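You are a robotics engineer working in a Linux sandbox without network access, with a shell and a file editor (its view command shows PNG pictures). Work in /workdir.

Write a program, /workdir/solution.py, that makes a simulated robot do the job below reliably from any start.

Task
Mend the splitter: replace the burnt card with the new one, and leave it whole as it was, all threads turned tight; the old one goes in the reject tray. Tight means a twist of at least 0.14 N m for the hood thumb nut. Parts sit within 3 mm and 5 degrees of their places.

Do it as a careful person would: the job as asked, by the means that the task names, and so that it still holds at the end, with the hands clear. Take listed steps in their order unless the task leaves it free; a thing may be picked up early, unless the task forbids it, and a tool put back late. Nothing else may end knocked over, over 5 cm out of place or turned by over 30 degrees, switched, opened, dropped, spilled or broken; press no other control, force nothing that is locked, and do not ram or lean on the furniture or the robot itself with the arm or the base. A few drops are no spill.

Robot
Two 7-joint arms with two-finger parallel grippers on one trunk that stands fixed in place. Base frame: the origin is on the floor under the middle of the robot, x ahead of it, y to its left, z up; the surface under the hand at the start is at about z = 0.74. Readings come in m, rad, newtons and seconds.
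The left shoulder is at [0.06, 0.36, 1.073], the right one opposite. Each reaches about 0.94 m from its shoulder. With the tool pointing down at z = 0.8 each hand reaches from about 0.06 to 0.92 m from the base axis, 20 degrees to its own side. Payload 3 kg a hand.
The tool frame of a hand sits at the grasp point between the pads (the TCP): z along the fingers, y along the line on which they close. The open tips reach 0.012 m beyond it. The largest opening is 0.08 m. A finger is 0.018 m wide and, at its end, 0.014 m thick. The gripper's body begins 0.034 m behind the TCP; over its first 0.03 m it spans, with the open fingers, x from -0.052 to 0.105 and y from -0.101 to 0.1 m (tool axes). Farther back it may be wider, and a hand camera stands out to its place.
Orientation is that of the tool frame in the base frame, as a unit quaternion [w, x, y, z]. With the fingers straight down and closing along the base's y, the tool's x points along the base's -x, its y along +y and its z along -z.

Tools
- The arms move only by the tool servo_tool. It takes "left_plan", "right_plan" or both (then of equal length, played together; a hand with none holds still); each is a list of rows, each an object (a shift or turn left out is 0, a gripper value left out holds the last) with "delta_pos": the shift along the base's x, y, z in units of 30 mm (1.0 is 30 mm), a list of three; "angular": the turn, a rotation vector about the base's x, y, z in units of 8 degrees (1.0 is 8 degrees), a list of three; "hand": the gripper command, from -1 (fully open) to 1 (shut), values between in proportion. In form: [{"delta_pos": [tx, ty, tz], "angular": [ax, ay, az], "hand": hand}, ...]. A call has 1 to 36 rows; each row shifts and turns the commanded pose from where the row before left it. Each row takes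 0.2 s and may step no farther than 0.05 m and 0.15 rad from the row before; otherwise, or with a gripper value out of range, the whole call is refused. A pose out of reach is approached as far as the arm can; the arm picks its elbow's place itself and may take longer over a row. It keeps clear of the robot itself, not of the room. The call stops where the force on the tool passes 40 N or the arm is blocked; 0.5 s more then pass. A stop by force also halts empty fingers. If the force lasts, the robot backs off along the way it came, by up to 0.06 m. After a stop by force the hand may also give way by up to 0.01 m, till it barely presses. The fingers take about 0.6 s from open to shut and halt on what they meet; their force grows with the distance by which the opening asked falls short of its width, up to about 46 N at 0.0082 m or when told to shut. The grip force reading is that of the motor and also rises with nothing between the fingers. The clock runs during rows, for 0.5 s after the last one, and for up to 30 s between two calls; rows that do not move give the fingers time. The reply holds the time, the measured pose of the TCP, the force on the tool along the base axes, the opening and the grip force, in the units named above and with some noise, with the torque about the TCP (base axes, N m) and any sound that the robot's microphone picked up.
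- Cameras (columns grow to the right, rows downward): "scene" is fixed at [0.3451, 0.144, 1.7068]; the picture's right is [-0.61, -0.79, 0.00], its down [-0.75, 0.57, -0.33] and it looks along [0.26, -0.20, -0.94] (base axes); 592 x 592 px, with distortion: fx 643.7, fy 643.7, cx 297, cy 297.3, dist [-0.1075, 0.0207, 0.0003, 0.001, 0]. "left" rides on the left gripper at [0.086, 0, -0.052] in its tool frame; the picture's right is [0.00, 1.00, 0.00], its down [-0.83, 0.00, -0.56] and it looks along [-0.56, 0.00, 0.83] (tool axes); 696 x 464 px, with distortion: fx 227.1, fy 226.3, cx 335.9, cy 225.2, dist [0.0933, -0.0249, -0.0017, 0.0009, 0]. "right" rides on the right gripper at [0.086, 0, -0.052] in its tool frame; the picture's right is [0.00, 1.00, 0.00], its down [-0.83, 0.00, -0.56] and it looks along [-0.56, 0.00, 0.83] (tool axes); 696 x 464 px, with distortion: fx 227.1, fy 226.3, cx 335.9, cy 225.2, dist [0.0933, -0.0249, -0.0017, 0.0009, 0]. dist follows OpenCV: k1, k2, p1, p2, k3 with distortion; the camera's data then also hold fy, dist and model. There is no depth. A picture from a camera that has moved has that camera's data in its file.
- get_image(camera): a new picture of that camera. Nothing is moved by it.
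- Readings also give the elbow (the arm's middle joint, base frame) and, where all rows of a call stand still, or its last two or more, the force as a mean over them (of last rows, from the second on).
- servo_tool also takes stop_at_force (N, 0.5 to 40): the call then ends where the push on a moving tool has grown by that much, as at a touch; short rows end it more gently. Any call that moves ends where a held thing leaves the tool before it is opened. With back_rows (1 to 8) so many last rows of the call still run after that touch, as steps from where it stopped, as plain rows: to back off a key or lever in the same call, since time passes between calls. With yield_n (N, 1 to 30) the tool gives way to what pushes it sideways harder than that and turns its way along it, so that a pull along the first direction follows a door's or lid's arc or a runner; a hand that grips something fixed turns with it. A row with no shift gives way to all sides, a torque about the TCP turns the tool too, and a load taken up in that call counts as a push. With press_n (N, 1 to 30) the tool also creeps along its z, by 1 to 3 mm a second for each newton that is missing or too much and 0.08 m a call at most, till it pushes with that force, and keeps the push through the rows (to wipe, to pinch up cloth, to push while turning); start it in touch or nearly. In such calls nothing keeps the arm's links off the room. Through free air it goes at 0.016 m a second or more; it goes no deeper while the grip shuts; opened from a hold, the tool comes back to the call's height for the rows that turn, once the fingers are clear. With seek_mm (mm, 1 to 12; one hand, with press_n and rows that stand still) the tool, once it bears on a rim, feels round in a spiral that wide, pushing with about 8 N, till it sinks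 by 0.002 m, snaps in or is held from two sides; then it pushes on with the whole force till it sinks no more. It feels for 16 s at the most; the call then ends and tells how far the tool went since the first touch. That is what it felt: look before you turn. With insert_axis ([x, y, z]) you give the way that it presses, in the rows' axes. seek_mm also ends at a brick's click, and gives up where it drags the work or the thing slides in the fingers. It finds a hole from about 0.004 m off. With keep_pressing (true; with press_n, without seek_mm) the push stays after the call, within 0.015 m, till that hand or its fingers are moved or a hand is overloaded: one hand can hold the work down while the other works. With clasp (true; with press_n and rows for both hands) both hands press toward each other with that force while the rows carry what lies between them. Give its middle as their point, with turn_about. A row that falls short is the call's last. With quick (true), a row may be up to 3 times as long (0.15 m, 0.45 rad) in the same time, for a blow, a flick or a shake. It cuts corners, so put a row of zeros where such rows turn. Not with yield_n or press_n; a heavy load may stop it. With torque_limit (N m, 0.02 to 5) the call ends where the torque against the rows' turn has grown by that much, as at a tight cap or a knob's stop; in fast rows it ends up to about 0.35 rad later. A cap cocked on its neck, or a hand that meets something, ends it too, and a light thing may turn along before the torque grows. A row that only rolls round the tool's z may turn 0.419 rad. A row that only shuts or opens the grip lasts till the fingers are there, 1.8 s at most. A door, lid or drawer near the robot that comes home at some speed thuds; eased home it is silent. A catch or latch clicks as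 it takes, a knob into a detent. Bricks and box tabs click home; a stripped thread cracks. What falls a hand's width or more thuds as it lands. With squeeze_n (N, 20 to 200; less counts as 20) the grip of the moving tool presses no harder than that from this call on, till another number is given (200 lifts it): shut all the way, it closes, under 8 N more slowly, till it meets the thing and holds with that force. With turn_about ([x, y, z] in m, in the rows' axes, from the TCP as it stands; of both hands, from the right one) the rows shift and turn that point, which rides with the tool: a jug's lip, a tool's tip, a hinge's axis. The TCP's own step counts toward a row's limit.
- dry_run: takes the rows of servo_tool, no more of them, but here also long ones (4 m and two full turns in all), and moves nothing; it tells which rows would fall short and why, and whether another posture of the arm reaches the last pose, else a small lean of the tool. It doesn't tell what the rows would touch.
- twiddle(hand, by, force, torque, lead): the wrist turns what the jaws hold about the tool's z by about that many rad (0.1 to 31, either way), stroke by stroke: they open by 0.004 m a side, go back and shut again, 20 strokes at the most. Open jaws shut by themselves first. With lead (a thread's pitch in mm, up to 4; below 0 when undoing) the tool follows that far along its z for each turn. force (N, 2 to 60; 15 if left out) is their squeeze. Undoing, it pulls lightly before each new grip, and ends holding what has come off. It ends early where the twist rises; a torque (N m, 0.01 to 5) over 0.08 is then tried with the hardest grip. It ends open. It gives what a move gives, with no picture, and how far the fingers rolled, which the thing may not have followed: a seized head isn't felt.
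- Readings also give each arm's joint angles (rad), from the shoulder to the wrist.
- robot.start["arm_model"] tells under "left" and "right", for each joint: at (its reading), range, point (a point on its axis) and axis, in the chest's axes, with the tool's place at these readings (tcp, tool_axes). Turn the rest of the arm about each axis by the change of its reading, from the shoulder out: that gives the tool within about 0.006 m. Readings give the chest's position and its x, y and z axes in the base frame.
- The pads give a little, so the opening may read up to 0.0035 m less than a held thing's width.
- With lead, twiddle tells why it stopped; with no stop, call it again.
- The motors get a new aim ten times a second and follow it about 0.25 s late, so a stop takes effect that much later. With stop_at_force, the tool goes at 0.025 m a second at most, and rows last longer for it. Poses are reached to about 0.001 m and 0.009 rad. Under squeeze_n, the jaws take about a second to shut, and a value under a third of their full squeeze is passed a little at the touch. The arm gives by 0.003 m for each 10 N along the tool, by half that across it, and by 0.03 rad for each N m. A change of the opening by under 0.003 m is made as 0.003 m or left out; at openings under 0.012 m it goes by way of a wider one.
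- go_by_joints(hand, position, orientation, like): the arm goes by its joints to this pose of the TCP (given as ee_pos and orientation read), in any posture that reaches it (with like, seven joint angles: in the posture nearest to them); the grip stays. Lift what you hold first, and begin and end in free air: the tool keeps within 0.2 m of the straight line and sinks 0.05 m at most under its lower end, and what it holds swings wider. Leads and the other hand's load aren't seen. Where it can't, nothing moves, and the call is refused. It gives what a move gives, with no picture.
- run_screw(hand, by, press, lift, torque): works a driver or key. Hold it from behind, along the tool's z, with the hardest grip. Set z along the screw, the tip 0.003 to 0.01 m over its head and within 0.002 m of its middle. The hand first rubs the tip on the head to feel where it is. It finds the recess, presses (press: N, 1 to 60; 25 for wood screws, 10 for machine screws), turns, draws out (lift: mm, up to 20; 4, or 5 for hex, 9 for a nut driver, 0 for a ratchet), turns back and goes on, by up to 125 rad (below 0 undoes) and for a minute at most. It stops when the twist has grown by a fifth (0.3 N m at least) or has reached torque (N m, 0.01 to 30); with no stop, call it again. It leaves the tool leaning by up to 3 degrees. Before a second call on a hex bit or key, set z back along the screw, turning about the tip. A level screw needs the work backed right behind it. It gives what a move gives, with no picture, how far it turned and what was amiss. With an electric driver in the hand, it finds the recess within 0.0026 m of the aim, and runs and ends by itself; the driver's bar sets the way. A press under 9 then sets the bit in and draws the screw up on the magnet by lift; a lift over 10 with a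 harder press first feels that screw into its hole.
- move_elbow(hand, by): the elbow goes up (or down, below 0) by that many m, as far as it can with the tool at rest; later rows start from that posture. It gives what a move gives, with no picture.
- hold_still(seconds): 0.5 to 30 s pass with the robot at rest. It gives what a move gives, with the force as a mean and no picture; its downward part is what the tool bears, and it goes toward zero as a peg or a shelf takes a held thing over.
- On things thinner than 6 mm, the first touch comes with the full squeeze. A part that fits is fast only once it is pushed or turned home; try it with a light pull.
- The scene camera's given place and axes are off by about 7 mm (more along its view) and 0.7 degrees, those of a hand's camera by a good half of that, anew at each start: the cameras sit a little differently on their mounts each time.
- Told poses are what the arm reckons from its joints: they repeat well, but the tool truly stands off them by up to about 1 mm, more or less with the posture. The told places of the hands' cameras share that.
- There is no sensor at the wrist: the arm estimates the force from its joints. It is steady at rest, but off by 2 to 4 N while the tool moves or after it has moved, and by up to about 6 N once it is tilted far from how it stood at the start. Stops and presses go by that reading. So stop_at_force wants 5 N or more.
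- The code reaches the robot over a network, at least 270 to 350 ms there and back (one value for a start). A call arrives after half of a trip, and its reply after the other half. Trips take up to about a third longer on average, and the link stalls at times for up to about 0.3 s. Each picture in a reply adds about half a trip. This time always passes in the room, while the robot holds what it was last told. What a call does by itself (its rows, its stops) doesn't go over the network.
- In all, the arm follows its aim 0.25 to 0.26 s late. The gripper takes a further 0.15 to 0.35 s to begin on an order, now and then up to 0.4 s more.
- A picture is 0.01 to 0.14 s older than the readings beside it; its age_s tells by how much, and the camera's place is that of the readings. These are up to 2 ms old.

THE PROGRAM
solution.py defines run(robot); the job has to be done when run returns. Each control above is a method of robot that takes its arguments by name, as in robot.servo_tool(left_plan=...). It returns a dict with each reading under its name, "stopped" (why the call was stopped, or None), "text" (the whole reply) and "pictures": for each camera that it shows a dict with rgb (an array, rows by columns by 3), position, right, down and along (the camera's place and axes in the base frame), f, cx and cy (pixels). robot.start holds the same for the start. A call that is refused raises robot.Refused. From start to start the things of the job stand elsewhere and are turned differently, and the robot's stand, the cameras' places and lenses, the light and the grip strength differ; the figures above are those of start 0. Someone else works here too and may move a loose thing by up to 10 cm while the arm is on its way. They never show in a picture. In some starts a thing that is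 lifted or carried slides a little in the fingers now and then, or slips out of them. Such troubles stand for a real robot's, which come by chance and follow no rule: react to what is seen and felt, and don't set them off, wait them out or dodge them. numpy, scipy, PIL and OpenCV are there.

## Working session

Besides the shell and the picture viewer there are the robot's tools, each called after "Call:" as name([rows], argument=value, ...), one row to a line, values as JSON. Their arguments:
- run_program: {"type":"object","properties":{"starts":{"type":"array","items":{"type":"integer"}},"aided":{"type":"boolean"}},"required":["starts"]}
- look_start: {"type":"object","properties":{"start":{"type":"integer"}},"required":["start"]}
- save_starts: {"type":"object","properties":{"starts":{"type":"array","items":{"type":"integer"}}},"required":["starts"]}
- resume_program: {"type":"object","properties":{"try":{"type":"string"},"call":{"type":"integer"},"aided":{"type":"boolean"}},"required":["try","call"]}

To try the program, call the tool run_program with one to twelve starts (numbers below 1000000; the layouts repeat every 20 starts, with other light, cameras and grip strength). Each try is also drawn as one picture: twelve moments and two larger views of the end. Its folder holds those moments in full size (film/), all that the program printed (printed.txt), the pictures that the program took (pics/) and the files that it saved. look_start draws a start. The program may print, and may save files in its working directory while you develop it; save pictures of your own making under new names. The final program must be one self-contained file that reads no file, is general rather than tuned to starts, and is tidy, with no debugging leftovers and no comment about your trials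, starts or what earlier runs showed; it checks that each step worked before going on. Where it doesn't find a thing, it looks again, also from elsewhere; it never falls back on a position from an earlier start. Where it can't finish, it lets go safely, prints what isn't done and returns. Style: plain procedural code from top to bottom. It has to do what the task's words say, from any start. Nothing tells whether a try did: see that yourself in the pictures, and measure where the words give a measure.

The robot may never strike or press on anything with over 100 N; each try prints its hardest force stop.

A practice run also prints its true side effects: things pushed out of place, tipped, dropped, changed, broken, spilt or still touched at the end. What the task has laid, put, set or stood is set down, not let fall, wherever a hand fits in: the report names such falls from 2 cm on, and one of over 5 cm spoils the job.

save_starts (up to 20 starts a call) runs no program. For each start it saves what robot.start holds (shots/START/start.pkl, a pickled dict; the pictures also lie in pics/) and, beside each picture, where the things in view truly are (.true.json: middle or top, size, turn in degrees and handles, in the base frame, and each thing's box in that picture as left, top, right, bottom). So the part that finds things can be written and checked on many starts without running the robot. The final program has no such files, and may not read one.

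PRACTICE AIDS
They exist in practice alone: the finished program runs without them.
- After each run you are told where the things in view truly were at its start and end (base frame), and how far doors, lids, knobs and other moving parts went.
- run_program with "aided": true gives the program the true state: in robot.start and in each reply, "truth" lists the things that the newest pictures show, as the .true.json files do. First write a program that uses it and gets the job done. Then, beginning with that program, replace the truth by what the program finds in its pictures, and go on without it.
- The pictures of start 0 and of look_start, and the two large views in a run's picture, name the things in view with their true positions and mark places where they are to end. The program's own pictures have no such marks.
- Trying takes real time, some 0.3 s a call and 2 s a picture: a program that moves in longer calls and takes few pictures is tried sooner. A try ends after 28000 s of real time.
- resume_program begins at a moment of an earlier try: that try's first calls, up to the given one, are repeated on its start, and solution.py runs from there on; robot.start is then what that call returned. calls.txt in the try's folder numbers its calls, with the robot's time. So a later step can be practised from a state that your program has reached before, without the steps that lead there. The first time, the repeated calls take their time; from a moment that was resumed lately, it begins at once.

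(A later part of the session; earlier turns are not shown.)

```bash
cd /workdir && sed -n 820,1229p solution.py
```

```text
        pick_nut(nut, others)
    raise Stuck("a nut cannot be put aside")


def turn_nut_over():
    """Tip the held nut onto its other face, or off its rim, and tell where it lies.

    It goes by quarter turns, between fingers that keep it from rolling away.
    """
    nut = on_chassis(*ELBOW_ROOM)[0]
    set_down("left", nut + UP * NUT_GRIP, facing(QUARTER if width("left") > 0.014 else 0), 0.026)
    move("left", nut + UP * (TIPS + 0.023), facing(QUARTER))
    rise("left", -0.009)
    grip("left", 0, LIGHT_SQUEEZE)
    for height in [NUT_RADIUS] if width("left") > THINNEST["nut"] else [NUT_HEIGHT / 2, NUT_RADIUS]:
        grip("left", 0.026)
        move("left", nut + UP * 0.024, facing(QUARTER, 0.8))
        touch("left", 0.016)
        take("left", "nut")
        middle = within(tcp("left"), nut + UP * height)
        rise("left", 0.01)
        move("left", nut + UP * 0.024, facing(QUARTER, -0.45))
        touch("left", 0.016)
        nut[:2] = at(tcp("left"), *middle)[:2]
    grip("left", 0.034)
    lift_clear("left", 0.02)
    return nut + UP * NUT_HEIGHT / 2


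def start_nut(y, nudge):
    """Set the held nut on its stud and turn it till the thread has it."""
    sight_chassis("left")
    axes = down(yaw_of(tcp("left")[1]) + 1.6 - wrist("left"))
    over = stud(y, STUD_TOP - HOOD_TOP + NUT_GRIP + 0.008) + nudge
    travel("left", over + UP * 0.016, axes)
    trim("left")
    lower("left", over, axes, (0.008,))
    if touch("left", 0.016):
        roll("left", -3.6, step=0.3, press_n=4)
        if held_fast("left"):
            return True
    lift_clear("left", 0.012)
    return False


def is_tight(y):
    """Turn a nut slowly with a firm grip, a little past the twist. True if it meets that twist twice running."""
    rewind(y, 0.5)
    for _ in range(2):
        grip("left", 0)
        if roll("left", -0.9, step=0.05, torque_limit=NUT_TORQUE):
            return False
        roll("left", -0.15, step=0.05)
        grip("left", 0.03)
    return True


def nut_gap(y):
    """How high a nut stands over the hood, felt with the fingertips."""
    lift_clear("left", 0.016)
    grip("left", 0.004)
    move("left", stud(y, NUT_HEIGHT + TIPS + 0.007))
    touch("left", 0.012)
    gap = tcp("left")[0][2] - stud(y, NUT_HEIGHT + TIPS)[2]
    lift_clear("left", 0.012)
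    return gap


def fit_nut(y, point, others, strokes):
    """Screw a nut on by as many strokes as it took to undo, then on till it is tight and down on the hood."""
    for nudge in NUDGES:
        try:
            if not pick_nut(point, others):
                point = park_nut(others)
            elif start_nut(y, 0.001 * nudge):
                break
            else:
                point = turn_nut_over()
        except Slipped:
            point = fallen(NUT_HEIGHT / 2)
    else:
        raise Stuck("a nut does not take the thread")
    for stroke in range(1, strokes + 8):
        rewind(y, 1)
        roll("left", -STROKE, 0, squeeze_n=LIGHT_SQUEEZE, torque_limit=NUT_TORQUE)
        if stroke >= strokes and is_tight(y):
            if nut_gap(y) < 0.0018:
                return
            travel("left", stud(y, NUT_GRIP + 0.025), facing(-QUARTER), 0.034, 0)
            lower("left", stud(y, NUT_GRIP + 0.001), facing(-QUARTER))
    raise Stuck("a nut does not come tight on the hood")


# ---------------------------------------------------------------- the hood

def locate_hood(hood):
    return locate("left", "the hood", find_hood, hood, (0, 0, CARRY, -1.3), 0.08)


def pick_hood(hood):
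    """Lift the hood from the pose, or from wherever it has got to."""
    for _ in range(ATTEMPTS):
        hood = locate_hood(hood)
        lean = hood[1] @ turn(z=-yaw_of(hood[1]))
        axes = lean @ facing(wrap(yaw_of(hood[1]) - yaw_of(STATE["chassis"][1]), np.pi) - QUARTER)
        hold = at(hood, z=-HOOD_GRIP)
        travel("left", hold + UP * 0.04, axes)
        if lower("left", hold, axes, (0.032,)):
            take("left", "hood")
            with suppress(Slipped):
                rise("left", STATE["level"] + CARRY - tcp("left")[0][2], step=0.01)
                return
    raise Stuck("the hood cannot be lifted")


def park_hood(spot):
    """Put the hood from the chassis or from the hand down at a spot, and tell its pose."""
    hood = on_chassis(z=HOOD_TOP)
    for _ in range(ATTEMPTS):
        try:
            if not holds("left"):
                pick_hood(hood)
            set_down("left", spot + UP * (HOOD_TOP - HOOD_GRIP), facing(-QUARTER), 0.08)
            return spot + UP * HOOD_TOP, STATE["chassis"][1]
        except Slipped:
            hood = fallen(HOOD_TOP), hood[1]
    raise Stuck("the hood cannot be put aside")


def lower_hood(nudge):
    """Bring the held hood down over the studs. True if it rests on the chassis."""
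    travel("left", on_chassis(z=CARRY)[0], facing(-QUARTER))
    picture, hand = look("left"), tcp("left")
    fit = fit_hood(picture, (hand[0] + UP * HOOD_GRIP, STATE["chassis"][1]), 0.015, (-0.012, -0.006, 0))
    if not fit:
        return False
    axes = STATE["chassis"][1] @ fit[1][1].T @ hand[1]
    seated = on_chassis(z=HOOD_TOP)[0] + nudge - axes @ within(hand, fit[1][0])
    lower("left", seated + UP * 0.012, axes, (0.056,))
    if touch("left", 0.02, 8) and tcp("left")[0][2] < seated[2] + 0.004:
        return True
    lift_clear("left", STATE["level"] + CARRY - tcp("left")[0][2])
    return False


def refit_hood(hood):
    """Put the hood back; the chassis is sighted first, as the hood in the hand hides its marks."""
    spot = hood[0] - UP * HOOD_TOP
    for nudge in NUDGES:
        sight_chassis("left")
        pick_hood(hood)
        try:
            if not lower_hood(0.001 * nudge):
                hood = park_hood(spot)
                continue
            grip("left", 0.08)
            lift_clear("left", 0.03)
            hood = locate_hood(on_chassis(z=HOOD_TOP))
        except Slipped:
            hood = locate_hood((fallen(HOOD_TOP), hood[1]))
        if np.linalg.norm(within(STATE["chassis"], hood[0]) - UP * HOOD_TOP) < 0.003:
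            return
    raise Stuck("the hood does not go over the studs")


# ---------------------------------------------------------------- the cards

def burnt_colour():
    """Which slot holds the scorched card."""
    for view in ((0, 0, CARRY, -QUARTER), (-0.03, 0.02, CARRY, -QUARTER), (0.03, -0.02, CARRY, -QUARTER)):
        picture = look_at("left", STATE["chassis"][0], view)
        shares = sorted((dark_share(picture, colour, on_chassis(0, SLOTS[colour], CARD_TOP)), colour)
                        for colour in SLOTS)
        if shares[-1][0] > 0.15 + 2 * shares[-2][0]:
            return shares[-1][1]
    raise Stuck("no card shows a burn")


def pull_card(colour):
    """Draw a card out of its slot. The jaws shut a little off its middle, as a knock on its bare face can wedge it."""
    for _ in range(ATTEMPTS):
        sight_chassis("right")
        hold = on_chassis(0, SLOTS[colour], CARD_TOP - CARD_GRIP)
        beside = at(hold, y=0.0012)
        travel("right", beside + UP * 0.03, facing(), 0.014)
        if lower("right", beside, facing(), (0.02, 0.008)):
            take("right", "card")
            with suppress(Slipped):
                move("right", hold[0])
                before = load("right")
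                rise("right", 0.012, step=0.003)
                if load("right") > before - 9:
                    return
                touch("right", 0.014)
        grip("right", 0.014)
    raise Stuck("the card does not come out of its slot")


def hand_over(bare_up):
    """Stand the card that the left hand holds by its edges upright, and take its top edge with the right one."""
    travel("left", on_chassis(-0.12, 0.04, 0.15)[0], facing(-1.1))
    move("left", STATE["aim"]["left"][0], facing(-1.1, -QUARTER))
    hold = at(tcp("left"), CARD_GRIP - CARD_PINCH, 0, 0.01)
    axes = facing(QUARTER - 1.1 + (0 if bare_up else np.pi))
    travel("right", hold + UP * 0.03, axes, 0.02)
    if not lower("right", hold, axes, (0.016,)):
        raise Stuck("the hands do not meet over the card")
    take("right", "card")
    grip("left", 0.07)
    move("left", at(tcp("left"), 0.02, 0, -0.07), step=0.02)
    withdraw("left")


def pinch_card(hand, colour, others, point, turns):
    """Pick a fallen card up by two edges, the hand turned by one of the turns. True if its bare face is up."""
    card = point, np.eye(3)
    for attempt in range(ATTEMPTS):
        for aside in (0, 0.05, -0.05):
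            card = locate(hand, "the fallen card", partial(find_fallen_card, colour=colour, others=others), card,
                          (0.08, aside, CARRY, 0))
            picture = look(hand)
            if len(turns) > 1 or shows_contacts(picture, card):
                break
        x, y, _ = within(STATE["chassis"], card[0])
        if abs(x) < 0.05 and abs(y) < 0.06:
            # Among the other cards, upright fingers shut along a lane between them, first over the empty socket.
            lanes = [lane for lane in np.arange(-0.06, 0.061, 0.002)
                     if all(abs(lane - SLOTS[other] + 0.002) > 0.016 for other in SLOTS if other != colour)]
            lane = min(lanes, key=lambda lane: abs(lane - y - (0, 0.012, -0.012)[attempt // 2 % 3]))
            grasp = on_chassis(x, lane, 0.004)[0], facing(-QUARTER), 0.076, 0 if attempt % 2 else SOCKET_TOP
        else:
            yaws = yaw_of(card[1]) - yaw_of(STATE["chassis"][1]) + QUARTER + np.radians(turns)
            grasp = card[0], grasps(card[0], 0.054, yaws)[attempt % len(yaws)], 0.054, 0
        if pick_up(hand, "fallen card", *grasp):
            return not shows_chip(picture, card)
    raise Stuck("the fallen card cannot be picked up")


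def recover_card(colour, others):
    """Get a fallen card back into the right hand: from its slot, or by way of the table and the left hand."""
    slot = on_chassis(0, SLOTS[colour], CARD_TOP)
    standing = fit_card(look_at("right", slot[0], (0, 0, CARRY, -QUARTER), 0.014), colour, slot, 0.006)
    if standing and np.linalg.norm(standing[1][0] - slot[0]) < 0.005:
        return pull_card(colour)
    spot = on_chassis(*ELBOW_ROOM)[0]
    pinch_card("right", colour, others, fallen(0.003), [0, 180, 90, 270])
    set_down("right", spot + UP * 0.03, down(yaw_of(tcp("right")[1])), 0.06)
    withdraw("right")
    return hand_over(pinch_card("left", colour, others, spot, [0]))


def lay_in_tray(tray):
    """Stand the held card in the tray on a slant and let it sink over a finger."""
    travel("right", at(tray, 0.004, 0, 0.05), facing(QUARTER, tilt=-0.4))
    if touch("right", 0.04) and is_tray_floor(look("right"), tray):
        grip("right", 0.02)
        move("right", at((tcp("right")[0], tray[1]), -0.018, 0, -0.014), step=0.004, stop_at_force=6)
    lift_clear("right", 0.03)


def discard_card(colour):
    """Put the held card in the reject tray and tell where it lies."""
    tray = on_chassis(0, -0.22, BOARD + 0.011)
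    for _ in range(2 * ATTEMPTS):
        withdraw("left")
        with suppress(Slipped):
            tray = locate("right", "the reject tray", find_tray, tray, (0.03 if holds("right") else 0.05, 0, CARRY, 0))
            if holds("right"):
                lay_in_tray(tray)
                STATE["lost at"] = tray[0]
            elif tray_has_card(look("right"), tray):
                return tray[0]
            else:
                recover_card(colour, [])
    raise Stuck("the burnt card is not in the tray")


def pick_spare(colour, burnt):
    """Take the new card out of its holder. False if it does not stand there."""
    spare = on_chassis(0, -0.15, SPARE_TOP)
    for _ in range(ATTEMPTS):
        spare = seek("right", partial(find_spare, colour=colour, others=[burnt]), spare, (0.01, 0.06, CARRY, 0), 0.014)
        if spare is None:
            return False
        axes = down(yaw_of(spare[1]))
        travel("right", spare[0] + UP * 0.03, axes)
        if lower("right", spare[0] - UP * CARD_GRIP, axes, (0.02, 0.008)):
            take("right", "card")
            with suppress(Slipped):
                rise("right", 0.03, step=0.008)
                return True
        grip("right", 0.014)
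    raise Stuck("the new card cannot be picked up")


def aim_card(colour):
    """The TCP pose that seats the held card: the left camera compares it with a card that is in place."""
    neighbour = next(other for other in SLOTS if other != colour)
    for slant in (0.2, -0.2, 0):
        travel("left", on_chassis(0.1 * slant, 0.19, 0.135)[0], facing(slant - QUARTER, -0.35))
        picture, hand = look("left"), tcp("right")
        upright = hand[1] @ down(0).T
        card = fit_card(picture, colour, (hand[0] + UP * CARD_GRIP, upright), 0.015)
        placed = fit_card(picture, neighbour, on_chassis(0, SLOTS[neighbour], CARD_TOP), 0.008)
        if card and placed:
            axes = STATE["chassis"][1] @ card[1][1].T @ hand[1]
            slot = on_chassis(within(STATE["chassis"], placed[1][0])[0], SLOTS[colour], CARD_TOP)[0]
            return slot - axes @ within(hand, card[1][0]), axes
    raise Stuck("the new card does not show in the fingers")


def push_card(colour, nudge):
    """Set the held card into its slot and press it home. True if it snapped in."""
    sight_chassis("right", (0, SLOTS[colour], CARRY, 0.35))
    move("right", on_chassis(0, SLOTS[colour], CARRY)[0], facing())
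    seated, axes = aim_card(colour)
    seated += nudge
    STATE["sounds"] = ""
    move("right", seated + UP * 0.04, axes, step=0.015)
    trim("right")
    lower("right", seated + UP * 0.011, axes, (0.016, 0.007))
    touch("right", 0.013)
    if tcp("right")[0][2] > seated[2] + 0.004:
        play("right", [(NIL, NIL)] * 2, press_n=28, seek_mm=2)
    if "snap" not in STATE["sounds"]:
        play("right", [(NIL, NIL)] * 12, press_n=30)
    if "snap" in STATE["sounds"]:
        grip("right", 0.014)
    lift_clear("right", 0.025)
    return not holds("right") and "pop" not in STATE["sounds"].split("snap")[-1]


def seat_card(colour, burnt):
    STATE["lost at"] = on_chassis(0, -0.15)[0]
    for nudge in NUDGES:
        withdraw("left")
        with suppress(Slipped):
            if not holds("right") and not pick_spare(colour, burnt):
                recover_card(colour, [burnt])
            if push_card(colour, 0.0007 * nudge):
                return
    raise Stuck("the new card does not snap into its slot")


# ---------------------------------------------------------------- the job

def let_go():
    """Set whatever a hand still holds down in front of the board, open the hand and take it away."""
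    for hand, y in (("left", 0.2), ("right", -0.2)):
        with suppress(Slipped, STATE["robot"].Refused):
            if holds(hand):
                travel(hand, on_chassis(-0.16, y, TABLE + 0.07)[0], facing())
                touch(hand, 0.07)
        with suppress(STATE["robot"].Refused):
            grip(hand, min(width(hand) + 0.014, 0.08))
            withdraw(hand)


def mend(to_do):
    """Do the job and strike each step off the list when it is done."""
    withdraw("right")
    splitter = survey("left", find_splitter, STATE["chassis"], 0.3)
    if splitter is None:
        raise Stuck("the splitter is not to be found")
    STATE["chassis"] = splitter
    feel_level()
    calibrate("left")
    withdraw("left")
    calibrate("right")
    withdraw("right")

    nuts, strokes = [], []
    for y in (STUD_Y, -STUD_Y):
        strokes.append(undo_nut(y))
        nuts.append(park_nut(nuts + [stud(-STUD_Y, 0)] * (y > 0)))
    hood = park_hood(free_spot(0.02, 0.24, (0.1, 0.15)))
    to_do.remove("open the splitter")

    sight_chassis("left")
    colour = burnt_colour()
    withdraw("left")
    pull_card(colour)
    burnt = discard_card(colour)
    to_do.remove("put the burnt card in the reject tray")
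    seat_card(colour, burnt)
    withdraw("right")
    to_do.remove("seat the new card")

    refit_hood(hood)
    to_do.remove("refit the hood")
    fit_nut(STUD_Y, nuts[0], [], strokes[0])
    fit_nut(-STUD_Y, nuts[1], [stud(STUD_Y, 0)], strokes[1])
    withdraw("left")
    to_do.remove("tighten the nuts")


def run(robot):
    level = TABLE_Z - TABLE
    STATE.update(robot=robot, reading=robot.start, model=robot.start["arm_model"], sounds="", level=level,
                 chassis=(np.array([0.55, 0.0, level]), np.eye(3)), mount={hand: np.zeros(6) for hand in REST})
    STATE.update(aim={hand: tcp(hand) for hand in REST}, held={hand: None for hand in REST},
                 posture={hand: robot.start[hand + "_joint angles"] for hand in REST})
    to_do = ["open the splitter", "put the burnt card in the reject tray", "seat the new card", "refit the hood",
             "tighten the nuts"]
    try:
        mend(to_do)
        print("The splitter is mended.")
    except (Stuck, Slipped, robot.Refused) as trouble:
        print(f"Stopped: {trouble}. Not done: {'; '.join(to_do)}.")
        let_go()
```

Call:
run_program(starts=[420,421,422,423,424,425,426,427,428,429,430,431], aided=false)

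```text
start 420: the program ran to its end; ended at 903 s after 461 calls; force stops 1, the hardest at 40 N; side effects: none; picture: runs/094_start420/film.png
truly, at the start (base frame, m): card hood middle [0.615, 0.07, 0.821], turned -90.0 degrees; card middle [0.58, -0.093, 0.777], turned -90.0 degrees; hood thumb nut middle [0.615, 0.126, 0.852], turned -90.0 degrees; hood thumb nut middle [0.615, 0.014, 0.852], turned -90.0 degrees; reject tray top [0.655, -0.185, 0.755], turned -90.0 degrees; splitter chassis middle [0.613, 0.07, 0.802], turned -90.0 degrees; repair board middle [0.625, 0.07, 0.751], turned -90.0 degrees; reject tray middle [0.655, -0.185, 0.762], turned -90.0 degrees; splitter leaflet middle [0.864, 0.023, 0.873], turned -86.0 degrees
truly, at the end (base frame, m): card hood middle [0.613, 0.07, 0.821], turned -91.0 degrees; hood thumb nut middle [0.614, 0.126, 0.852], turned -17.0 degrees; hood thumb nut middle [0.613, 0.014, 0.852], turned -27.0 degrees; burnt card middle [0.66, -0.185, 0.759], turned -179.0 degrees; reject tray top [0.655, -0.185, 0.755], turned -90.0 degrees; reject tray middle [0.655, -0.185, 0.762], turned -90.0 degrees; splitter chassis middle [0.612, 0.07, 0.802], turned -91.0 degrees
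The splitter is mended.

start 421: the program ran to its end; ended at 876 s after 458 calls; force stops 0; side effects: none; picture: runs/094_start421/film.png
truly, at the start (base frame, m): card hood middle [0.665, 0.12, 0.821], turned -90.0 degrees; card middle [0.63, -0.043, 0.777], turned -90.0 degrees; hood thumb nut middle [0.665, 0.176, 0.852], turned -90.0 degrees; hood thumb nut middle [0.665, 0.064, 0.852], turned -90.0 degrees; reject tray top [0.627, -0.141, 0.755], turned -129.0 degrees; reject tray middle [0.627, -0.141, 0.762], turned -129.0 degrees; splitter chassis middle [0.663, 0.12, 0.802], turned -90.0 degrees; repair board middle [0.675, 0.12, 0.751], turned -90.0 degrees
truly, at the end (base frame, m): card hood middle [0.661, 0.12, 0.821], turned -91.0 degrees; hood thumb nut middle [0.662, 0.176, 0.852], turned -12.0 degrees; hood thumb nut middle [0.66, 0.064, 0.852], turned -10.0 degrees; burnt card middle [0.633, -0.141, 0.759], turned -175.0 degrees; reject tray top [0.627, -0.141, 0.755], turned -129.0 degrees; reject tray middle [0.627, -0.141, 0.762], turned -129.0 degrees; splitter chassis middle [0.659, 0.12, 0.802], turned -91.0 degrees
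The splitter is mended.

start 422: the program ran to its end; ended at 892 s after 458 calls; force stops 0; side effects: none; picture: runs/094_start422/film.png
truly, at the start (base frame, m): card hood middle [0.615, 0.12, 0.821], turned -90.0 degrees; card middle [0.58, -0.043, 0.777], turned -90.0 degrees; hood thumb nut middle [0.615, 0.176, 0.852], turned -90.0 degrees; hood thumb nut middle [0.615, 0.064, 0.852], turned -90.0 degrees; reject tray top [0.655, -0.135, 0.755], turned -90.0 degrees; splitter chassis middle [0.613, 0.12, 0.802], turned -90.0 degrees; reject tray middle [0.655, -0.135, 0.762], turned -90.0 degrees; repair board middle [0.625, 0.12, 0.751], turned -90.0 degrees
truly, at the end (base frame, m): card hood middle [0.618, 0.119, 0.821], turned -90.0 degrees; hood thumb nut middle [0.617, 0.175, 0.852], turned -8.0 degrees; hood thumb nut middle [0.617, 0.063, 0.852], turned -10.0 degrees; burnt card middle [0.661, -0.136, 0.759], turned -179.0 degrees; reject tray top [0.656, -0.136, 0.755], turned -90.0 degrees; reject tray middle [0.656, -0.136, 0.762], turned -90.0 degrees; splitter chassis middle [0.615, 0.119, 0.802], turned -90.0 degrees; repair board middle [0.626, 0.119, 0.751], turned -90.0 degrees
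The splitter is mended.

start 423: the program ran to its end; ended at 930 s after 468 calls; force stops 0; side effects: none; picture: runs/094_start423/film.png
truly, at the start (base frame, m): card hood middle [0.615, 0.12, 0.821], turned -90.0 degrees; card middle [0.58, -0.043, 0.777], turned -90.0 degrees; hood thumb nut middle [0.615, 0.176, 0.852], turned -90.0 degrees; hood thumb nut middle [0.615, 0.064, 0.852], turned -90.0 degrees; reject tray top [0.655, -0.135, 0.755], turned -90.0 degrees; reject tray middle [0.655, -0.135, 0.762], turned -90.0 degrees; splitter chassis middle [0.613, 0.12, 0.802], turned -90.0 degrees; repair board middle [0.625, 0.12, 0.751], turned -90.0 degrees; notebook middle [0.95, -0.37, 0.746], turned -98.0 degrees
truly, at the end (base frame, m): card hood middle [0.615, 0.122, 0.821], turned -91.0 degrees; hood thumb nut middle [0.615, 0.178, 0.852], turned -19.0 degrees; hood thumb nut middle [0.614, 0.066, 0.852], turned -11.0 degrees; burnt card middle [0.66, -0.135, 0.759], turned -178.0 degrees; reject tray top [0.655, -0.134, 0.755], turned -90.0 degrees; reject tray middle [0.655, -0.134, 0.762], turned -90.0 degrees; splitter chassis middle [0.612, 0.122, 0.802], turned -90.0 degrees; repair board middle [0.625, 0.121, 0.751], turned -90.0 degrees
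The splitter is mended.

start 424: the program ran to its end; ended at 890 s after 455 calls; force stops 0; side effects: none; picture: runs/094_start424/film.png
truly, at the start (base frame, m): card hood middle [0.615, 0.12, 0.821], turned -90.0 degrees; card middle [0.58, -0.043, 0.777], turned -90.0 degrees; hood thumb nut middle [0.615, 0.176, 0.852], turned -90.0 degrees; hood thumb nut middle [0.615, 0.064, 0.852], turned -90.0 degrees; reject tray top [0.572, -0.122, 0.755], turned -157.0 degrees; splitter chassis middle [0.613, 0.12, 0.802], turned -90.0 degrees; reject tray middle [0.572, -0.122, 0.762], turned -157.0 degrees; repair board middle [0.625, 0.12, 0.751], turned -90.0 degrees; splitter leaflet middle [0.866, 0.145, 0.873], turned -89.0 degrees
truly, at the end (base frame, m): card hood middle [0.613, 0.12, 0.821], turned -90.0 degrees; hood thumb nut middle [0.614, 0.176, 0.852], turned -16.0 degrees; hood thumb nut middle [0.614, 0.064, 0.852], turned -9.0 degrees; burnt card middle [0.576, -0.121, 0.759], turned -177.0 degrees; reject tray top [0.572, -0.122, 0.755], turned -157.0 degrees; reject tray middle [0.572, -0.122, 0.762], turned -157.0 degrees; splitter chassis middle [0.612, 0.12, 0.802], turned -90.0 degrees; repair board middle [0.625, 0.12, 0.751], turned -90.0 degrees
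The splitter is mended.

start 425: the program ran to its end; ended at 912 s after 473 calls; force stops 0; side effects: none; picture: runs/094_start425/film.png
truly, at the start (base frame, m): card hood middle [0.615, 0.07, 0.821], turned -90.0 degrees; card middle [0.58, -0.093, 0.777], turned -90.0 degrees; hood thumb nut middle [0.615, 0.126, 0.852], turned -90.0 degrees; hood thumb nut middle [0.615, 0.014, 0.852], turned -90.0 degrees; reject tray top [0.574, -0.162, 0.755], turned 178.0 degrees; splitter chassis middle [0.613, 0.07, 0.802], turned -90.0 degrees; reject tray middle [0.574, -0.162, 0.762], turned 178.0 degrees; repair board middle [0.625, 0.07, 0.751], turned -90.0 degrees; splitter leaflet middle [0.862, 0.094, 0.873], turned -85.0 degrees
truly, at the end (base frame, m): card hood middle [0.614, 0.071, 0.821], turned -91.0 degrees; hood thumb nut middle [0.615, 0.127, 0.852], turned -23.0 degrees; hood thumb nut middle [0.613, 0.015, 0.852], turned -19.0 degrees; burnt card middle [0.578, -0.161, 0.759], turned -178.0 degrees; reject tray top [0.574, -0.161, 0.755], turned 178.0 degrees; reject tray middle [0.574, -0.161, 0.762], turned 178.0 degrees; splitter chassis middle [0.612, 0.071, 0.802], turned -91.0 degrees
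The splitter is mended.

start 426: the program ran to its end; ended at 903 s after 458 calls; force stops 0; side effects: none; picture: runs/094_start426/film.png
truly, at the start (base frame, m): card hood middle [0.665, 0.12, 0.821], turned -90.0 degrees; card middle [0.63, -0.043, 0.777], turned -90.0 degrees; hood thumb nut middle [0.665, 0.176, 0.852], turned -90.0 degrees; hood thumb nut middle [0.665, 0.064, 0.852], turned -90.0 degrees; reject tray top [0.626, -0.135, 0.755], turned 177.0 degrees; reject tray middle [0.626, -0.135, 0.762], turned 177.0 degrees; splitter chassis middle [0.663, 0.12, 0.802], turned -90.0 degrees; repair board middle [0.675, 0.12, 0.751], turned -90.0 degrees; splitter leaflet middle [0.917, 0.155, 0.873], turned -83.0 degrees
truly, at the end (base frame, m): card hood middle [0.667, 0.12, 0.821], turned -90.0 degrees; hood thumb nut middle [0.666, 0.176, 0.852], turned -10.0 degrees; hood thumb nut middle [0.666, 0.064, 0.852], turned -8.0 degrees; burnt card middle [0.633, -0.136, 0.759], turned -179.0 degrees; reject tray top [0.627, -0.135, 0.755], turned 177.0 degrees; reject tray middle [0.627, -0.135, 0.762], turned 177.0 degrees; splitter chassis middle [0.664, 0.12, 0.802], turned -90.0 degrees
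The splitter is mended.

start 427: the program ran to its end; ended at 886 s after 458 calls; force stops 0; side effects: none; picture: runs/094_start427/film.png
truly, at the start (base frame, m): card hood middle [0.665, 0.12, 0.821], turned -90.0 degrees; card middle [0.63, -0.043, 0.777], turned -90.0 degrees; hood thumb nut middle [0.665, 0.176, 0.852], turned -90.0 degrees; hood thumb nut middle [0.665, 0.064, 0.852], turned -90.0 degrees; reject tray top [0.705, -0.135, 0.755], turned -90.0 degrees; reject tray middle [0.705, -0.135, 0.762], turned -90.0 degrees; splitter chassis middle [0.663, 0.12, 0.802], turned -90.0 degrees; repair board middle [0.675, 0.12, 0.751], turned -90.0 degrees
truly, at the end (base frame, m): card hood middle [0.665, 0.118, 0.821], turned -90.0 degrees; hood thumb nut middle [0.665, 0.175, 0.852], turned -10.0 degrees; hood thumb nut middle [0.665, 0.063, 0.852], turned -9.0 degrees; burnt card middle [0.71, -0.135, 0.759], turned -179.0 degrees; reject tray top [0.706, -0.136, 0.755], turned -90.0 degrees; reject tray middle [0.706, -0.136, 0.762], turned -90.0 degrees; splitter chassis middle [0.663, 0.119, 0.802], turned -90.0 degrees
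The splitter is mended.

start 428: the program ran to its end; ended at 921 s after 466 calls; force stops 0; side effects: none; picture: runs/094_start428/film.png
truly, at the start (base frame, m): card hood middle [0.615, 0.12, 0.821], turned -90.0 degrees; card middle [0.58, -0.043, 0.777], turned -90.0 degrees; hood thumb nut middle [0.615, 0.176, 0.852], turned -90.0 degrees; hood thumb nut middle [0.615, 0.064, 0.852], turned -90.0 degrees; reject tray top [0.655, -0.135, 0.755], turned -90.0 degrees; reject tray middle [0.655, -0.135, 0.762], turned -90.0 degrees; splitter chassis middle [0.613, 0.12, 0.802], turned -90.0 degrees; repair board middle [0.625, 0.12, 0.751], turned -90.0 degrees
truly, at the end (base frame, m): card hood middle [0.614, 0.118, 0.821], turned -90.0 degrees; hood thumb nut middle [0.615, 0.175, 0.852], turned -18.0 degrees; hood thumb nut middle [0.615, 0.063, 0.852], turned -4.0 degrees; burnt card middle [0.66, -0.135, 0.759], turned -179.0 degrees; reject tray top [0.655, -0.136, 0.755], turned -90.0 degrees; reject tray middle [0.655, -0.136, 0.762], turned -90.0 degrees; splitter chassis middle [0.613, 0.119, 0.802], turned -90.0 degrees; repair board middle [0.625, 0.119, 0.751], turned -90.0 degrees
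The splitter is mended.

start 429: the program ran to its end; ended at 990 s after 505 calls; force stops 0; side effects: none; picture: runs/094_start429/film.png
truly, at the start (base frame, m): card hood middle [0.615, 0.12, 0.821], turned -90.0 degrees; card middle [0.58, -0.043, 0.777], turned -90.0 degrees; hood thumb nut middle [0.615, 0.176, 0.852], turned -90.0 degrees; hood thumb nut middle [0.615, 0.064, 0.852], turned -90.0 degrees; reject tray top [0.655, -0.135, 0.755], turned -90.0 degrees; reject tray middle [0.655, -0.135, 0.762], turned -90.0 degrees; splitter chassis middle [0.613, 0.12, 0.802], turned -90.0 degrees; repair board middle [0.625, 0.12, 0.751], turned -90.0 degrees
truly, at the end (base frame, m): card hood middle [0.617, 0.119, 0.821], turned -90.0 degrees; hood thumb nut middle [0.617, 0.175, 0.852], turned 82.0 degrees; hood thumb nut middle [0.617, 0.063, 0.852], turned 18.0 degrees; burnt card middle [0.661, -0.137, 0.759], turned -179.0 degrees; reject tray top [0.656, -0.135, 0.755], turned -90.0 degrees; reject tray middle [0.656, -0.135, 0.762], turned -90.0 degrees; splitter chassis middle [0.615, 0.119, 0.802], turned -90.0 degrees; repair board middle [0.626, 0.119, 0.751], turned -90.0 degrees
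The splitter is mended.

start 430: the program ran to its end; ended at 856 s after 458 calls; force stops 0; side effects: none; picture: runs/094_start430/film.png
truly, at the start (base frame, m): card hood middle [0.615, 0.12, 0.821], turned -90.0 degrees; card middle [0.58, -0.043, 0.777], turned -90.0 degrees; hood thumb nut middle [0.615, 0.176, 0.852], turned -90.0 degrees; hood thumb nut middle [0.615, 0.064, 0.852], turned -90.0 degrees; reject tray top [0.655, -0.135, 0.755], turned -90.0 degrees; splitter chassis middle [0.613, 0.12, 0.802], turned -90.0 degrees; repair board middle [0.625, 0.12, 0.751], turned -90.0 degrees; reject tray middle [0.655, -0.135, 0.762], turned -90.0 degrees; splitter leaflet middle [0.847, 0.111, 0.873], turned -89.0 degrees
truly, at the end (base frame, m): card hood middle [0.613, 0.122, 0.821], turned -90.0 degrees; hood thumb nut middle [0.614, 0.177, 0.852], turned -19.0 degrees; hood thumb nut middle [0.613, 0.065, 0.852], turned -14.0 degrees; burnt card middle [0.66, -0.134, 0.759], turned -179.0 degrees; reject tray top [0.655, -0.134, 0.755], turned -90.0 degrees; reject tray middle [0.655, -0.134, 0.762], turned -90.0 degrees; splitter chassis middle [0.611, 0.121, 0.802], turned -91.0 degrees; repair board middle [0.625, 0.121, 0.751], turned -90.0 degrees
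The splitter is mended.

start 431: the program ran to its end; ended at 927 s after 480 calls; force stops 0; side effects: none; picture: runs/094_start431/film.png
truly, at the start (base frame, m): card hood middle [0.615, 0.12, 0.821], turned -90.0 degrees; card middle [0.58, -0.043, 0.777], turned -90.0 degrees; hood thumb nut middle [0.615, 0.176, 0.852], turned -90.0 degrees; hood thumb nut middle [0.615, 0.064, 0.852], turned -90.0 degrees; reject tray top [0.655, -0.135, 0.755], turned -90.0 degrees; reject tray middle [0.655, -0.135, 0.762], turned -90.0 degrees; splitter chassis middle [0.613, 0.12, 0.802], turned -90.0 degrees; repair board middle [0.625, 0.12, 0.751], turned -90.0 degrees
truly, at the end (base frame, m): card hood middle [0.614, 0.122, 0.821], turned -91.0 degrees; hood thumb nut middle [0.612, 0.065, 0.852], turned -37.0 degrees; hood thumb nut middle [0.614, 0.177, 0.852], turned -11.0 degrees; burnt card middle [0.659, -0.134, 0.759], turned -179.0 degrees; reject tray top [0.655, -0.134, 0.755], turned -90.0 degrees; reject tray middle [0.655, -0.134, 0.762], turned -90.0 degrees; splitter chassis middle [0.612, 0.121, 0.802], turned -91.0 degrees; repair board middle [0.625, 0.121, 0.751], turned -90.0 degrees
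The splitter is mended.
```

```bash
cd /workdir && ls runs/094_start420 dev && head -c 600 runs/094_start420/calls.txt; echo; grep -n -i "40 N\|passes\|force" runs/094_start420/calls.txt | grep -v stop_at_force | head -20
```

```text
dev:
base.py
build.sh
chs.py
drop.sh
drophood.sh
dropnut.sh
e1.py
e10.py
e11.py
e12.py
e13.py
e2.py
e3.py
e4.py
e5.py
e6.py
e7.py
e8.py
e9.py
geo.py
head.py
hl.sh
hook.py
lg.sh
lg2.sh
mkres.py
mont.py
sub.py
sumlog.py
tools.py
twist.py
twist2.py
twist3.py
twist4.py
vt.py

runs/094_start420:
calls.txt
film
film.png
pics
printed.txt
solution.py
1 0.9 s servo_tool
2 3.1 s go_by_joints
3 5.3 s servo_tool
4 6.6 s servo_tool
5 7.0 s get_image
6 18.0 s servo_tool
7 19.2 s servo_tool
8 19.6 s get_image
9 21.1 s servo_tool
10 22.3 s servo_tool
11 25.9 s servo_tool
12 27.3 s servo_tool
13 28.9 s servo_tool
14 30.2 s servo_tool
15 31.9 s servo_tool
16 33.1 s servo_tool
17 33.5 s get_image
18 35.1 s servo_tool
19 36.1 s servo_tool
20 37.4 s servo_tool
21 37.7 s get_image
22 39.5 s servo_tool
23 40.5 s servo_tool
24 41.9 s servo_tool
25 42.2 s get_image
26 44.5 s servo_tool
27 45.5 s servo_tool
28 46.8 s servo_tool
29 47.1 s get_image
30 51.6 s
```

View /workdir/runs/094_start420/film.png

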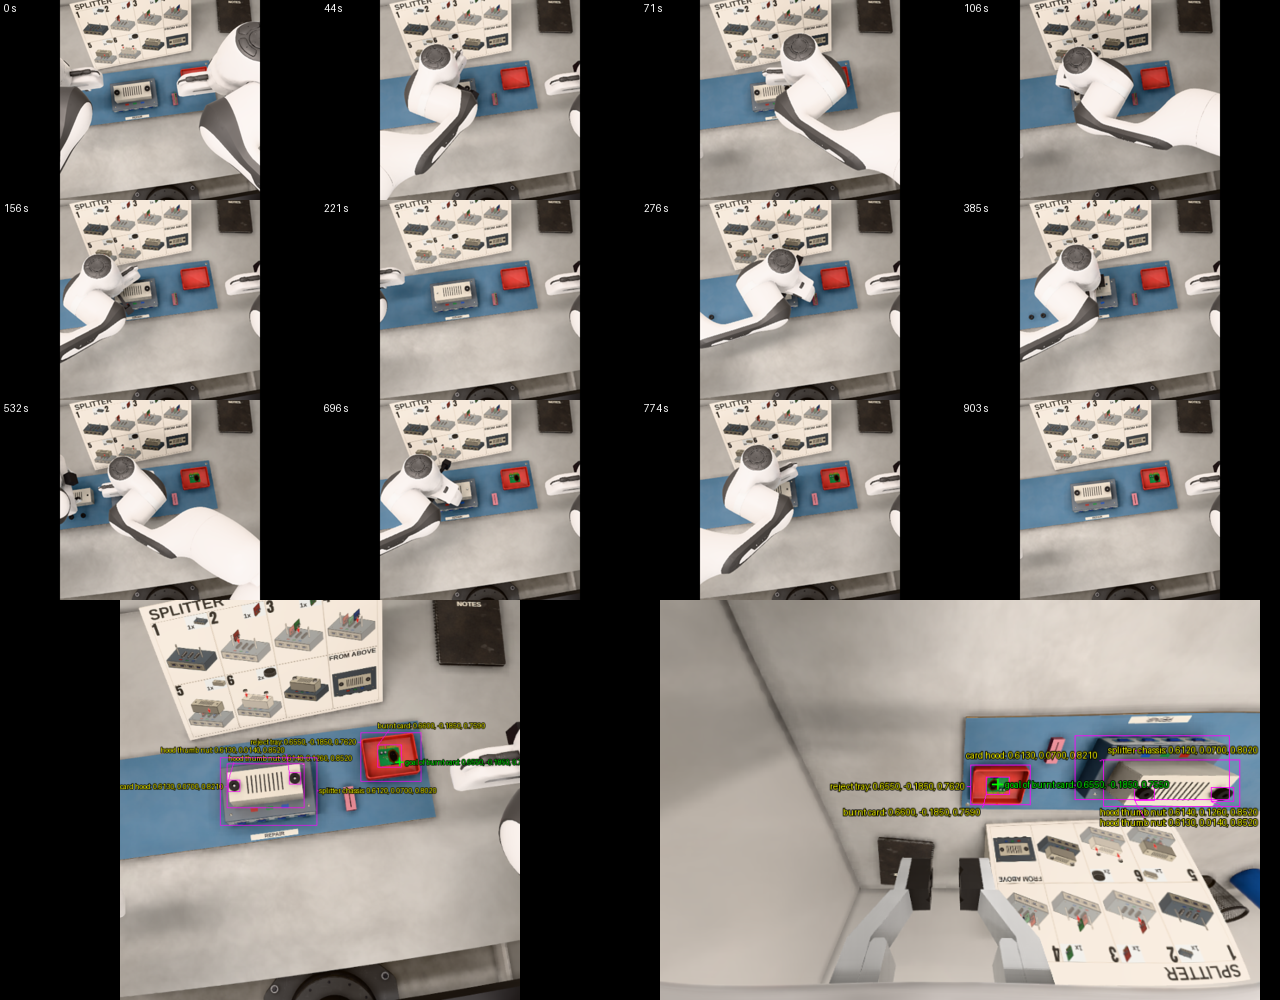

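```bash
cd /workdir && cat dev/build.sh; echo ----; cat dev/hook.py | head -60; echo ----; cat dev/mkres.py; echo ----; awk '{print $4,$5,$6,$7,$8}' runs/094_start420/calls.txt | sort | uniq -c; ls runs/094_start420/pics | tr '\n' ' '
```

```text
#!/bin/sh
cd /workdir
cat src/head.py src/motion.py src/vision.py src/job.py > solution.py
for f in "$@"; do cat dev/$f.py >> solution.py; done
python -m py_compile solution.py && wc -l solution.py
----


# ================================================================ DEV HOOK
import pickle, time as _time
np.set_printoptions(suppress=True,linewidth=220,precision=2)
DEV={'n':0,'truth':None,'depth':0}
def log(*a):
    with open('log.txt','a') as f: print(f"{STATE['reading']['time']:6.1f}",'  '*DEV['depth'],*a,file=f)
def _extra(r,n=160): return [l[:n] for l in r['text'].split('\n') if not l.startswith(('left_','right_','chest','time','left j','right j','stops so far'))]
def _fmt(x):
    if isinstance(x,tuple) and len(x)==2 and isinstance(x[1],np.ndarray) and x[1].shape==(3,3):
        R=x[1] if x[1][2,2]>0 else x[1]@down(0).T
        return f"{np.round(x[0]*1000,1)}r{np.round(np.degrees(Rotation.from_matrix(R).as_rotvec()),1)}"
    if isinstance(x,tuple) and len(x)==3 and isinstance(x[1],tuple): return f"{x[0]:.2f}:{_fmt(x[1])}"
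    if isinstance(x,np.ndarray) and x.shape==(3,): return str(np.round(x*1000,1))
    if isinstance(x,(float,np.floating)): return f"{x:.4f}"
    if isinstance(x,list): return '['+', '.join(_fmt(y) for y in x)+']'
    if isinstance(x,(str,bool,int,np.bool_,type(None))): return str(x)
    return '.'
def _st(h):
    r=STATE['reading']; return f"{h[0]} p={_fmt(tcp(h))} F={r[h+'_force']} Mz={r[h+'_moment'][2]} w={r[h+'_grip_width']} g={r[h+'_grasp_force']}"
class _Proxy:
    def __init__(s,r): s.r=r; s.start=r.start; s.Refused=r.Refused; s.calls=0
    def servo_tool(s,**k):
        s.calls+=1; return s.r.servo_tool(**k)
    def move_elbow(s,**k):
        s.calls+=1; return s.r.move_elbow(**k)
    def go_by_joints(s,**k):
        s.calls+=1; r=s.r.go_by_joints(**k); STATE['reading']=r; log('gbj',k['hand'],r['right_elbow'],_extra(r)); return r
    def get_image(s,camera):
        s.calls+=1; r=s.r.get_image(camera=camera); DEV['n']+=1
        d=dict(r['pictures'][camera]); d.update(truth=r.get('truth'),cam=camera,mount=STATE['mount'].get(camera),level=STATE['level'],chassis=STATE['chassis'],tools={h:tcp(h) for h in REST},ws={h:width(h) for h in REST},call=s.calls)
        pickle.dump(d,open(f"snap_{DEV['n']:03d}.pkl",'wb'))
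        pickle.dump({k:v for k,v in STATE.items() if k not in('robot','reading')},open(f"state_{s.calls:04d}.pkl",'wb'))
        out=[]
        seen=DEV.setdefault('seen',{})
        for t in (r.get('truth') or []):
            if 'centre' not in t or t['name'] in('repair board',): continue
            key=(t['name'],tuple(t['centre']),t['yaw'],t['tilt'])
            if key in seen: continue
            seen[key]=1; txt=f"{t['name'].split()[-1] if t['name']!='burnt card' else 'BURNT'}{[round(c*1000) for c in t['centre']]}y{t['yaw']:.0f}t{t['tilt']}"
            for h in REST:
                if np.linalg.norm(tcp(h)[0]-t['centre'])<0.035: txt+=f"(in {h[0]} {np.round(within(tcp(h),np.array(t['centre']))*1000,1)})"
            out.append(txt)
        log(f"pic {DEV['n']} call {s.calls} {camera}",STATE['reading'].get(camera+'_elbow',''),*out)
        return r
_play=play
def play(hand,steps,opening=None,**o):
    try: ok=_play(hand,steps,opening,**o)
    except Slipped:
        log('SLIPPED',_st(hand),_extra(STATE['reading']),'call',STATE['robot'].calls); raise
    e=_extra(STATE['reading'])
    e=[x for x in e if 'changed by as much as was asked' not in x or o.get('stop_at_force',0)>8]
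    if 'passed its limit' in STATE['reading']['text']: log('FULL',_extra(STATE['reading'],400))
    e=[x for x in e if not x.startswith('hardest press')]
    el=STATE['reading'][hand+'_elbow']
    if hand=='right': DEV['el']=min(DEV.get('el',(0,)),(el[1],STATE['reading']['time']))
    if el[1]<-0.39: log('ELBOW',hand,el,_fmt(tcp(hand)))
    if e or 'press_n' in o or 'torque_limit' in o: log('EV',_st(hand),{k:v for k,v in o.items()},e)
    return ok
----
"""mkres.py RUN STATECALL 'code' : build solution.py that restores STATE and runs code"""
import sys,pickle,base64,subprocess,glob
run,call,code=sys.argv[1],int(sys.argv[2]),sys.argv[3]
fs=[f for f in sorted(glob.glob(f'/workdir/runs/{run}/state_*.pkl')) if int(f[-8:-4])<=call]
st=pickle.load(open(fs[-1],'rb')); st.pop('shut',None); st.setdefault('posture',{'left':[0.089,-0.08,0.028,2.105,0.002,1.117,0.115],'right':[0.157,-0.379,0.127,2.381,0.052,1.138,0.255]})
subprocess.run(['/workdir/dev/build.sh','hook'])
body='\n'.join('        '+l for l in code.split('\n'))
open('/workdir/solution.py','a').write(f'''
import base64
def run(robot):
    robot=_Proxy(robot); robot.calls={call}
    STATE.update(pickle.loads(base64.b64decode({base64.b64encode(pickle.dumps(st))!r})))
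    STATE.update(robot=robot,reading=robot.start); STATE['aim']={{h:tcp(h) for h in REST}}; STATE['held']={{h:None for h in REST}}
    try:
{body}
    except Stuck as e: log('STUCK',e)
    log('END',robot.calls); robot.get_image('scene')
''')
print(fs[-1])
----
     41 get_image    
      3 go_by_joints    
     21 move_elbow    
    396 servo_tool    
000_left.json 000_left.png 000_right.json 000_right.png 000_scene.json 000_scene.png 006_left.json 006_left.png 010_left.json 010_left.png 021_left.json 021_left.png 026_left.json 026_left.png 030_left.json 030_left.png 035_left.json 035_left.png 040_left.json 040_left.png 044_left.json 044_left.png 055_right.json 055_right.png 061_right.json 061_right.png 067_right.json 067_right.png 073_right.json 073_right.png 080_right.json 080_right.png 085_right.json 085_right.png 091_left.json 091_left.png 148_left.json 148_left.png 159_left.json 159_left.png 212_left.json 212_left.png 223_left.json 223_left.png 226_left.json 226_left.png 243_left.json 243_left.png 247_left.json 247_left.png 256_right.json 256_right.png 272_right.json 272_right.png 276_right.json 276_right.png 284_right.json 284_right.png 292_right.json 292_right.png 294_right.json 294_right.png 301_right.json 301_right.png 304_right.json 304_right.png 320_right.json 320_right.png 324_left.json 324_left.png 339_left.json 339_left.png 342_left.json 342_left.png 352_left.json 352_left.png 362_left.json 362_left.png 365_left.json 365_left.png 381_left.json 381_left.png 440_left.json 440_left.png 443_left.json 443_left.png 459_left.json 459_left.png 
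```

```bash
cd /workdir && for s in 420 421 422 425 429 431; do echo "== $s"; grep -n get_image runs/094_start$s/calls.txt | awk '{printf "%s(%d) ", $1, $2}' | sed 's/[0-9]*://g'; echo; done
```

```text
== 420
5(7) 8(19) 17(33) 21(37) 25(42) 29(47) 33(54) 36(59) 45(76) 50(81) 55(87) 60(93) 65(101) 69(108) 74(118) 120(223) 130(243) 176(349) 186(369) 189(373) 205(404) 208(410) 217(423) 232(445) 236(449) 243(462) 251(476) 253(478) 259(485) 262(488) 277(510) 281(519) 295(546) 298(551) 307(567) 317(585) 320(588) 335(615) 390(745) 393(749) 408(775) 
== 421
5(7) 8(20) 17(33) 21(37) 25(42) 29(46) 33(53) 36(58) 45(76) 50(81) 55(87) 60(93) 65(101) 69(107) 74(117) 120(220) 130(240) 176(342) 186(363) 189(367) 205(397) 208(402) 217(416) 232(435) 236(439) 243(452) 251(467) 253(468) 259(476) 262(480) 277(500) 281(506) 295(531) 298(536) 307(552) 317(570) 320(573) 335(599) 390(726) 405(752) 
== 422
5(6) 8(21) 17(34) 21(39) 25(43) 29(48) 33(55) 36(60) 45(78) 50(83) 55(89) 60(95) 65(103) 69(110) 74(120) 120(225) 130(246) 176(350) 186(371) 189(376) 205(406) 208(412) 217(426) 232(448) 236(452) 243(465) 251(480) 253(481) 259(489) 262(492) 277(513) 281(520) 295(547) 298(552) 307(569) 317(587) 320(590) 335(616) 390(742) 405(768) 
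== 425
5(6) 8(18) 17(32) 21(36) 25(40) 29(45) 33(52) 36(56) 45(73) 50(79) 55(84) 60(90) 65(98) 69(104) 74(114) 120(217) 130(237) 176(339) 186(359) 189(364) 205(393) 208(398) 217(412) 232(432) 235(434) 242(447) 250(461) 252(463) 256(467) 259(471) 274(491) 278(498) 292(524) 295(529) 304(544) 314(561) 317(565) 332(591) 387(717) 402(743) 
== 429
5(7) 8(20) 17(34) 21(38) 25(42) 29(47) 33(54) 36(59) 45(75) 50(81) 55(87) 60(93) 65(101) 69(108) 74(119) 120(224) 124(230) 127(236) 173(342) 183(362) 186(366) 189(371) 192(376) 195(382) 211(413) 214(419) 223(434) 238(455) 242(460) 249(473) 257(487) 259(489) 265(496) 268(500) 283(521) 287(528) 302(573) 305(578) 315(594) 324(610) 334(628) 337(632) 352(658) 407(788) 423(814) 426(817) 441(844) 
== 431
5(8) 8(21) 17(34) 21(38) 25(43) 29(48) 33(55) 36(60) 45(76) 50(81) 55(87) 60(93) 65(101) 69(108) 74(118) 120(221) 130(242) 176(346) 186(367) 189(371) 205(403) 208(409) 217(424) 232(444) 236(448) 243(461) 251(476) 253(477) 259(484) 262(488) 277(508) 281(515) 296(544) 299(550) 308(566) 318(584) 321(588) 336(612) 339(616) 354(643) 409(768) 412(772) 427(800) 
```

```bash
cd /workdir && python - <<'E'
import numpy as np
def load(s):
    L=[l.split() for l in open(f'runs/094_start{s}/calls.txt')]
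    t=np.array([float(l[1]) for l in L]); return np.diff(np.append(0,t)),[l[3] for l in L]
d0,n0=load(420)
refs=[load(s)[0] for s in (421,422,426,427,430)]
ref=np.median(refs,0); sd=np.ptp(refs,axis=0)
for i in range(len(d0)):
    j=i if i<390 else i-3
    if 390<=i<393: continue
    if abs(d0[i]-ref[j])>max(0.9,1.5*sd[j]): print(i+1,n0[i],round(d0[i],1),[round(r[j],1) for r in refs])
E
sed -n 60,140p dev/hook.py
```

```text
346 servo_tool 5.2 [np.float64(3.9), np.float64(4.5), np.float64(4.1), np.float64(4.0), np.float64(4.0)]
    return ok
def _wrap(name,enter=False,state=None):
    f=globals()[name]
    def g(*a,**k):
        if enter: log('>',name,*[_fmt(x) for x in a],f"call {STATE['robot'].calls}"); DEV['depth']+=1
        try: r=f(*a,**k)
        finally: DEV['depth']-=enter
        h=state or (a[0] if a and isinstance(a[0],str) and a[0] in REST else None)
        if name=='calibrate': log('mount',STATE['mount'][h][:3]*1000,np.degrees(STATE['mount'][h][3:]),_fmt(STATE['chassis']))
        if name=='find_toppled_hood': log('score',STATE.get('score'))
        if name=='feel_level': log('level',STATE['level'])
        log('<' if enter else '=',name,*([] if enter else [_fmt(x) for x in a if isinstance(x,(str,float))]),'->',_fmt(r),_st(h) if h and name not in('seek','survey','calibrate') else '')
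        return r
    globals()[name]=g
for _n in 'locate_toppled_hood tip_hood right_hood locate_upended_hood feel_level calibrate free_spot turn_nut_over pinch_card pick_up recover_card hand_over lay_in_tray undo_nut pick_nut park_nut start_nut fit_nut pick_hood park_hood lower_hood refit_hood burnt_colour pull_card discard_card pick_spare aim_card push_card seat_card let_go survey'.split():
    if _n in globals(): _wrap(_n,True,None if _n in('calibrate','survey','pick_up','pinch_card') else 'right' if 'card' in _n or 'spare' in _n else 'left')
for _n in 'find_toppled_hood seek dark_share touch held_fast lower set_down grip fit_card fit_hood scorched_share is_tray_floor tray_has_card'.split():
    if _n in globals(): _wrap(_n)
for _n in 'is_tight nut_gap'.split():
    if _n in globals(): _wrap(_n,False,'left')
_run=run
def run(robot):
    robot=_Proxy(robot); _run(robot)
    log('END calls',robot.calls,'elbow',DEV.get('el'))
    if robot.start.get('truth') is not None: robot.get_image('scene')
```

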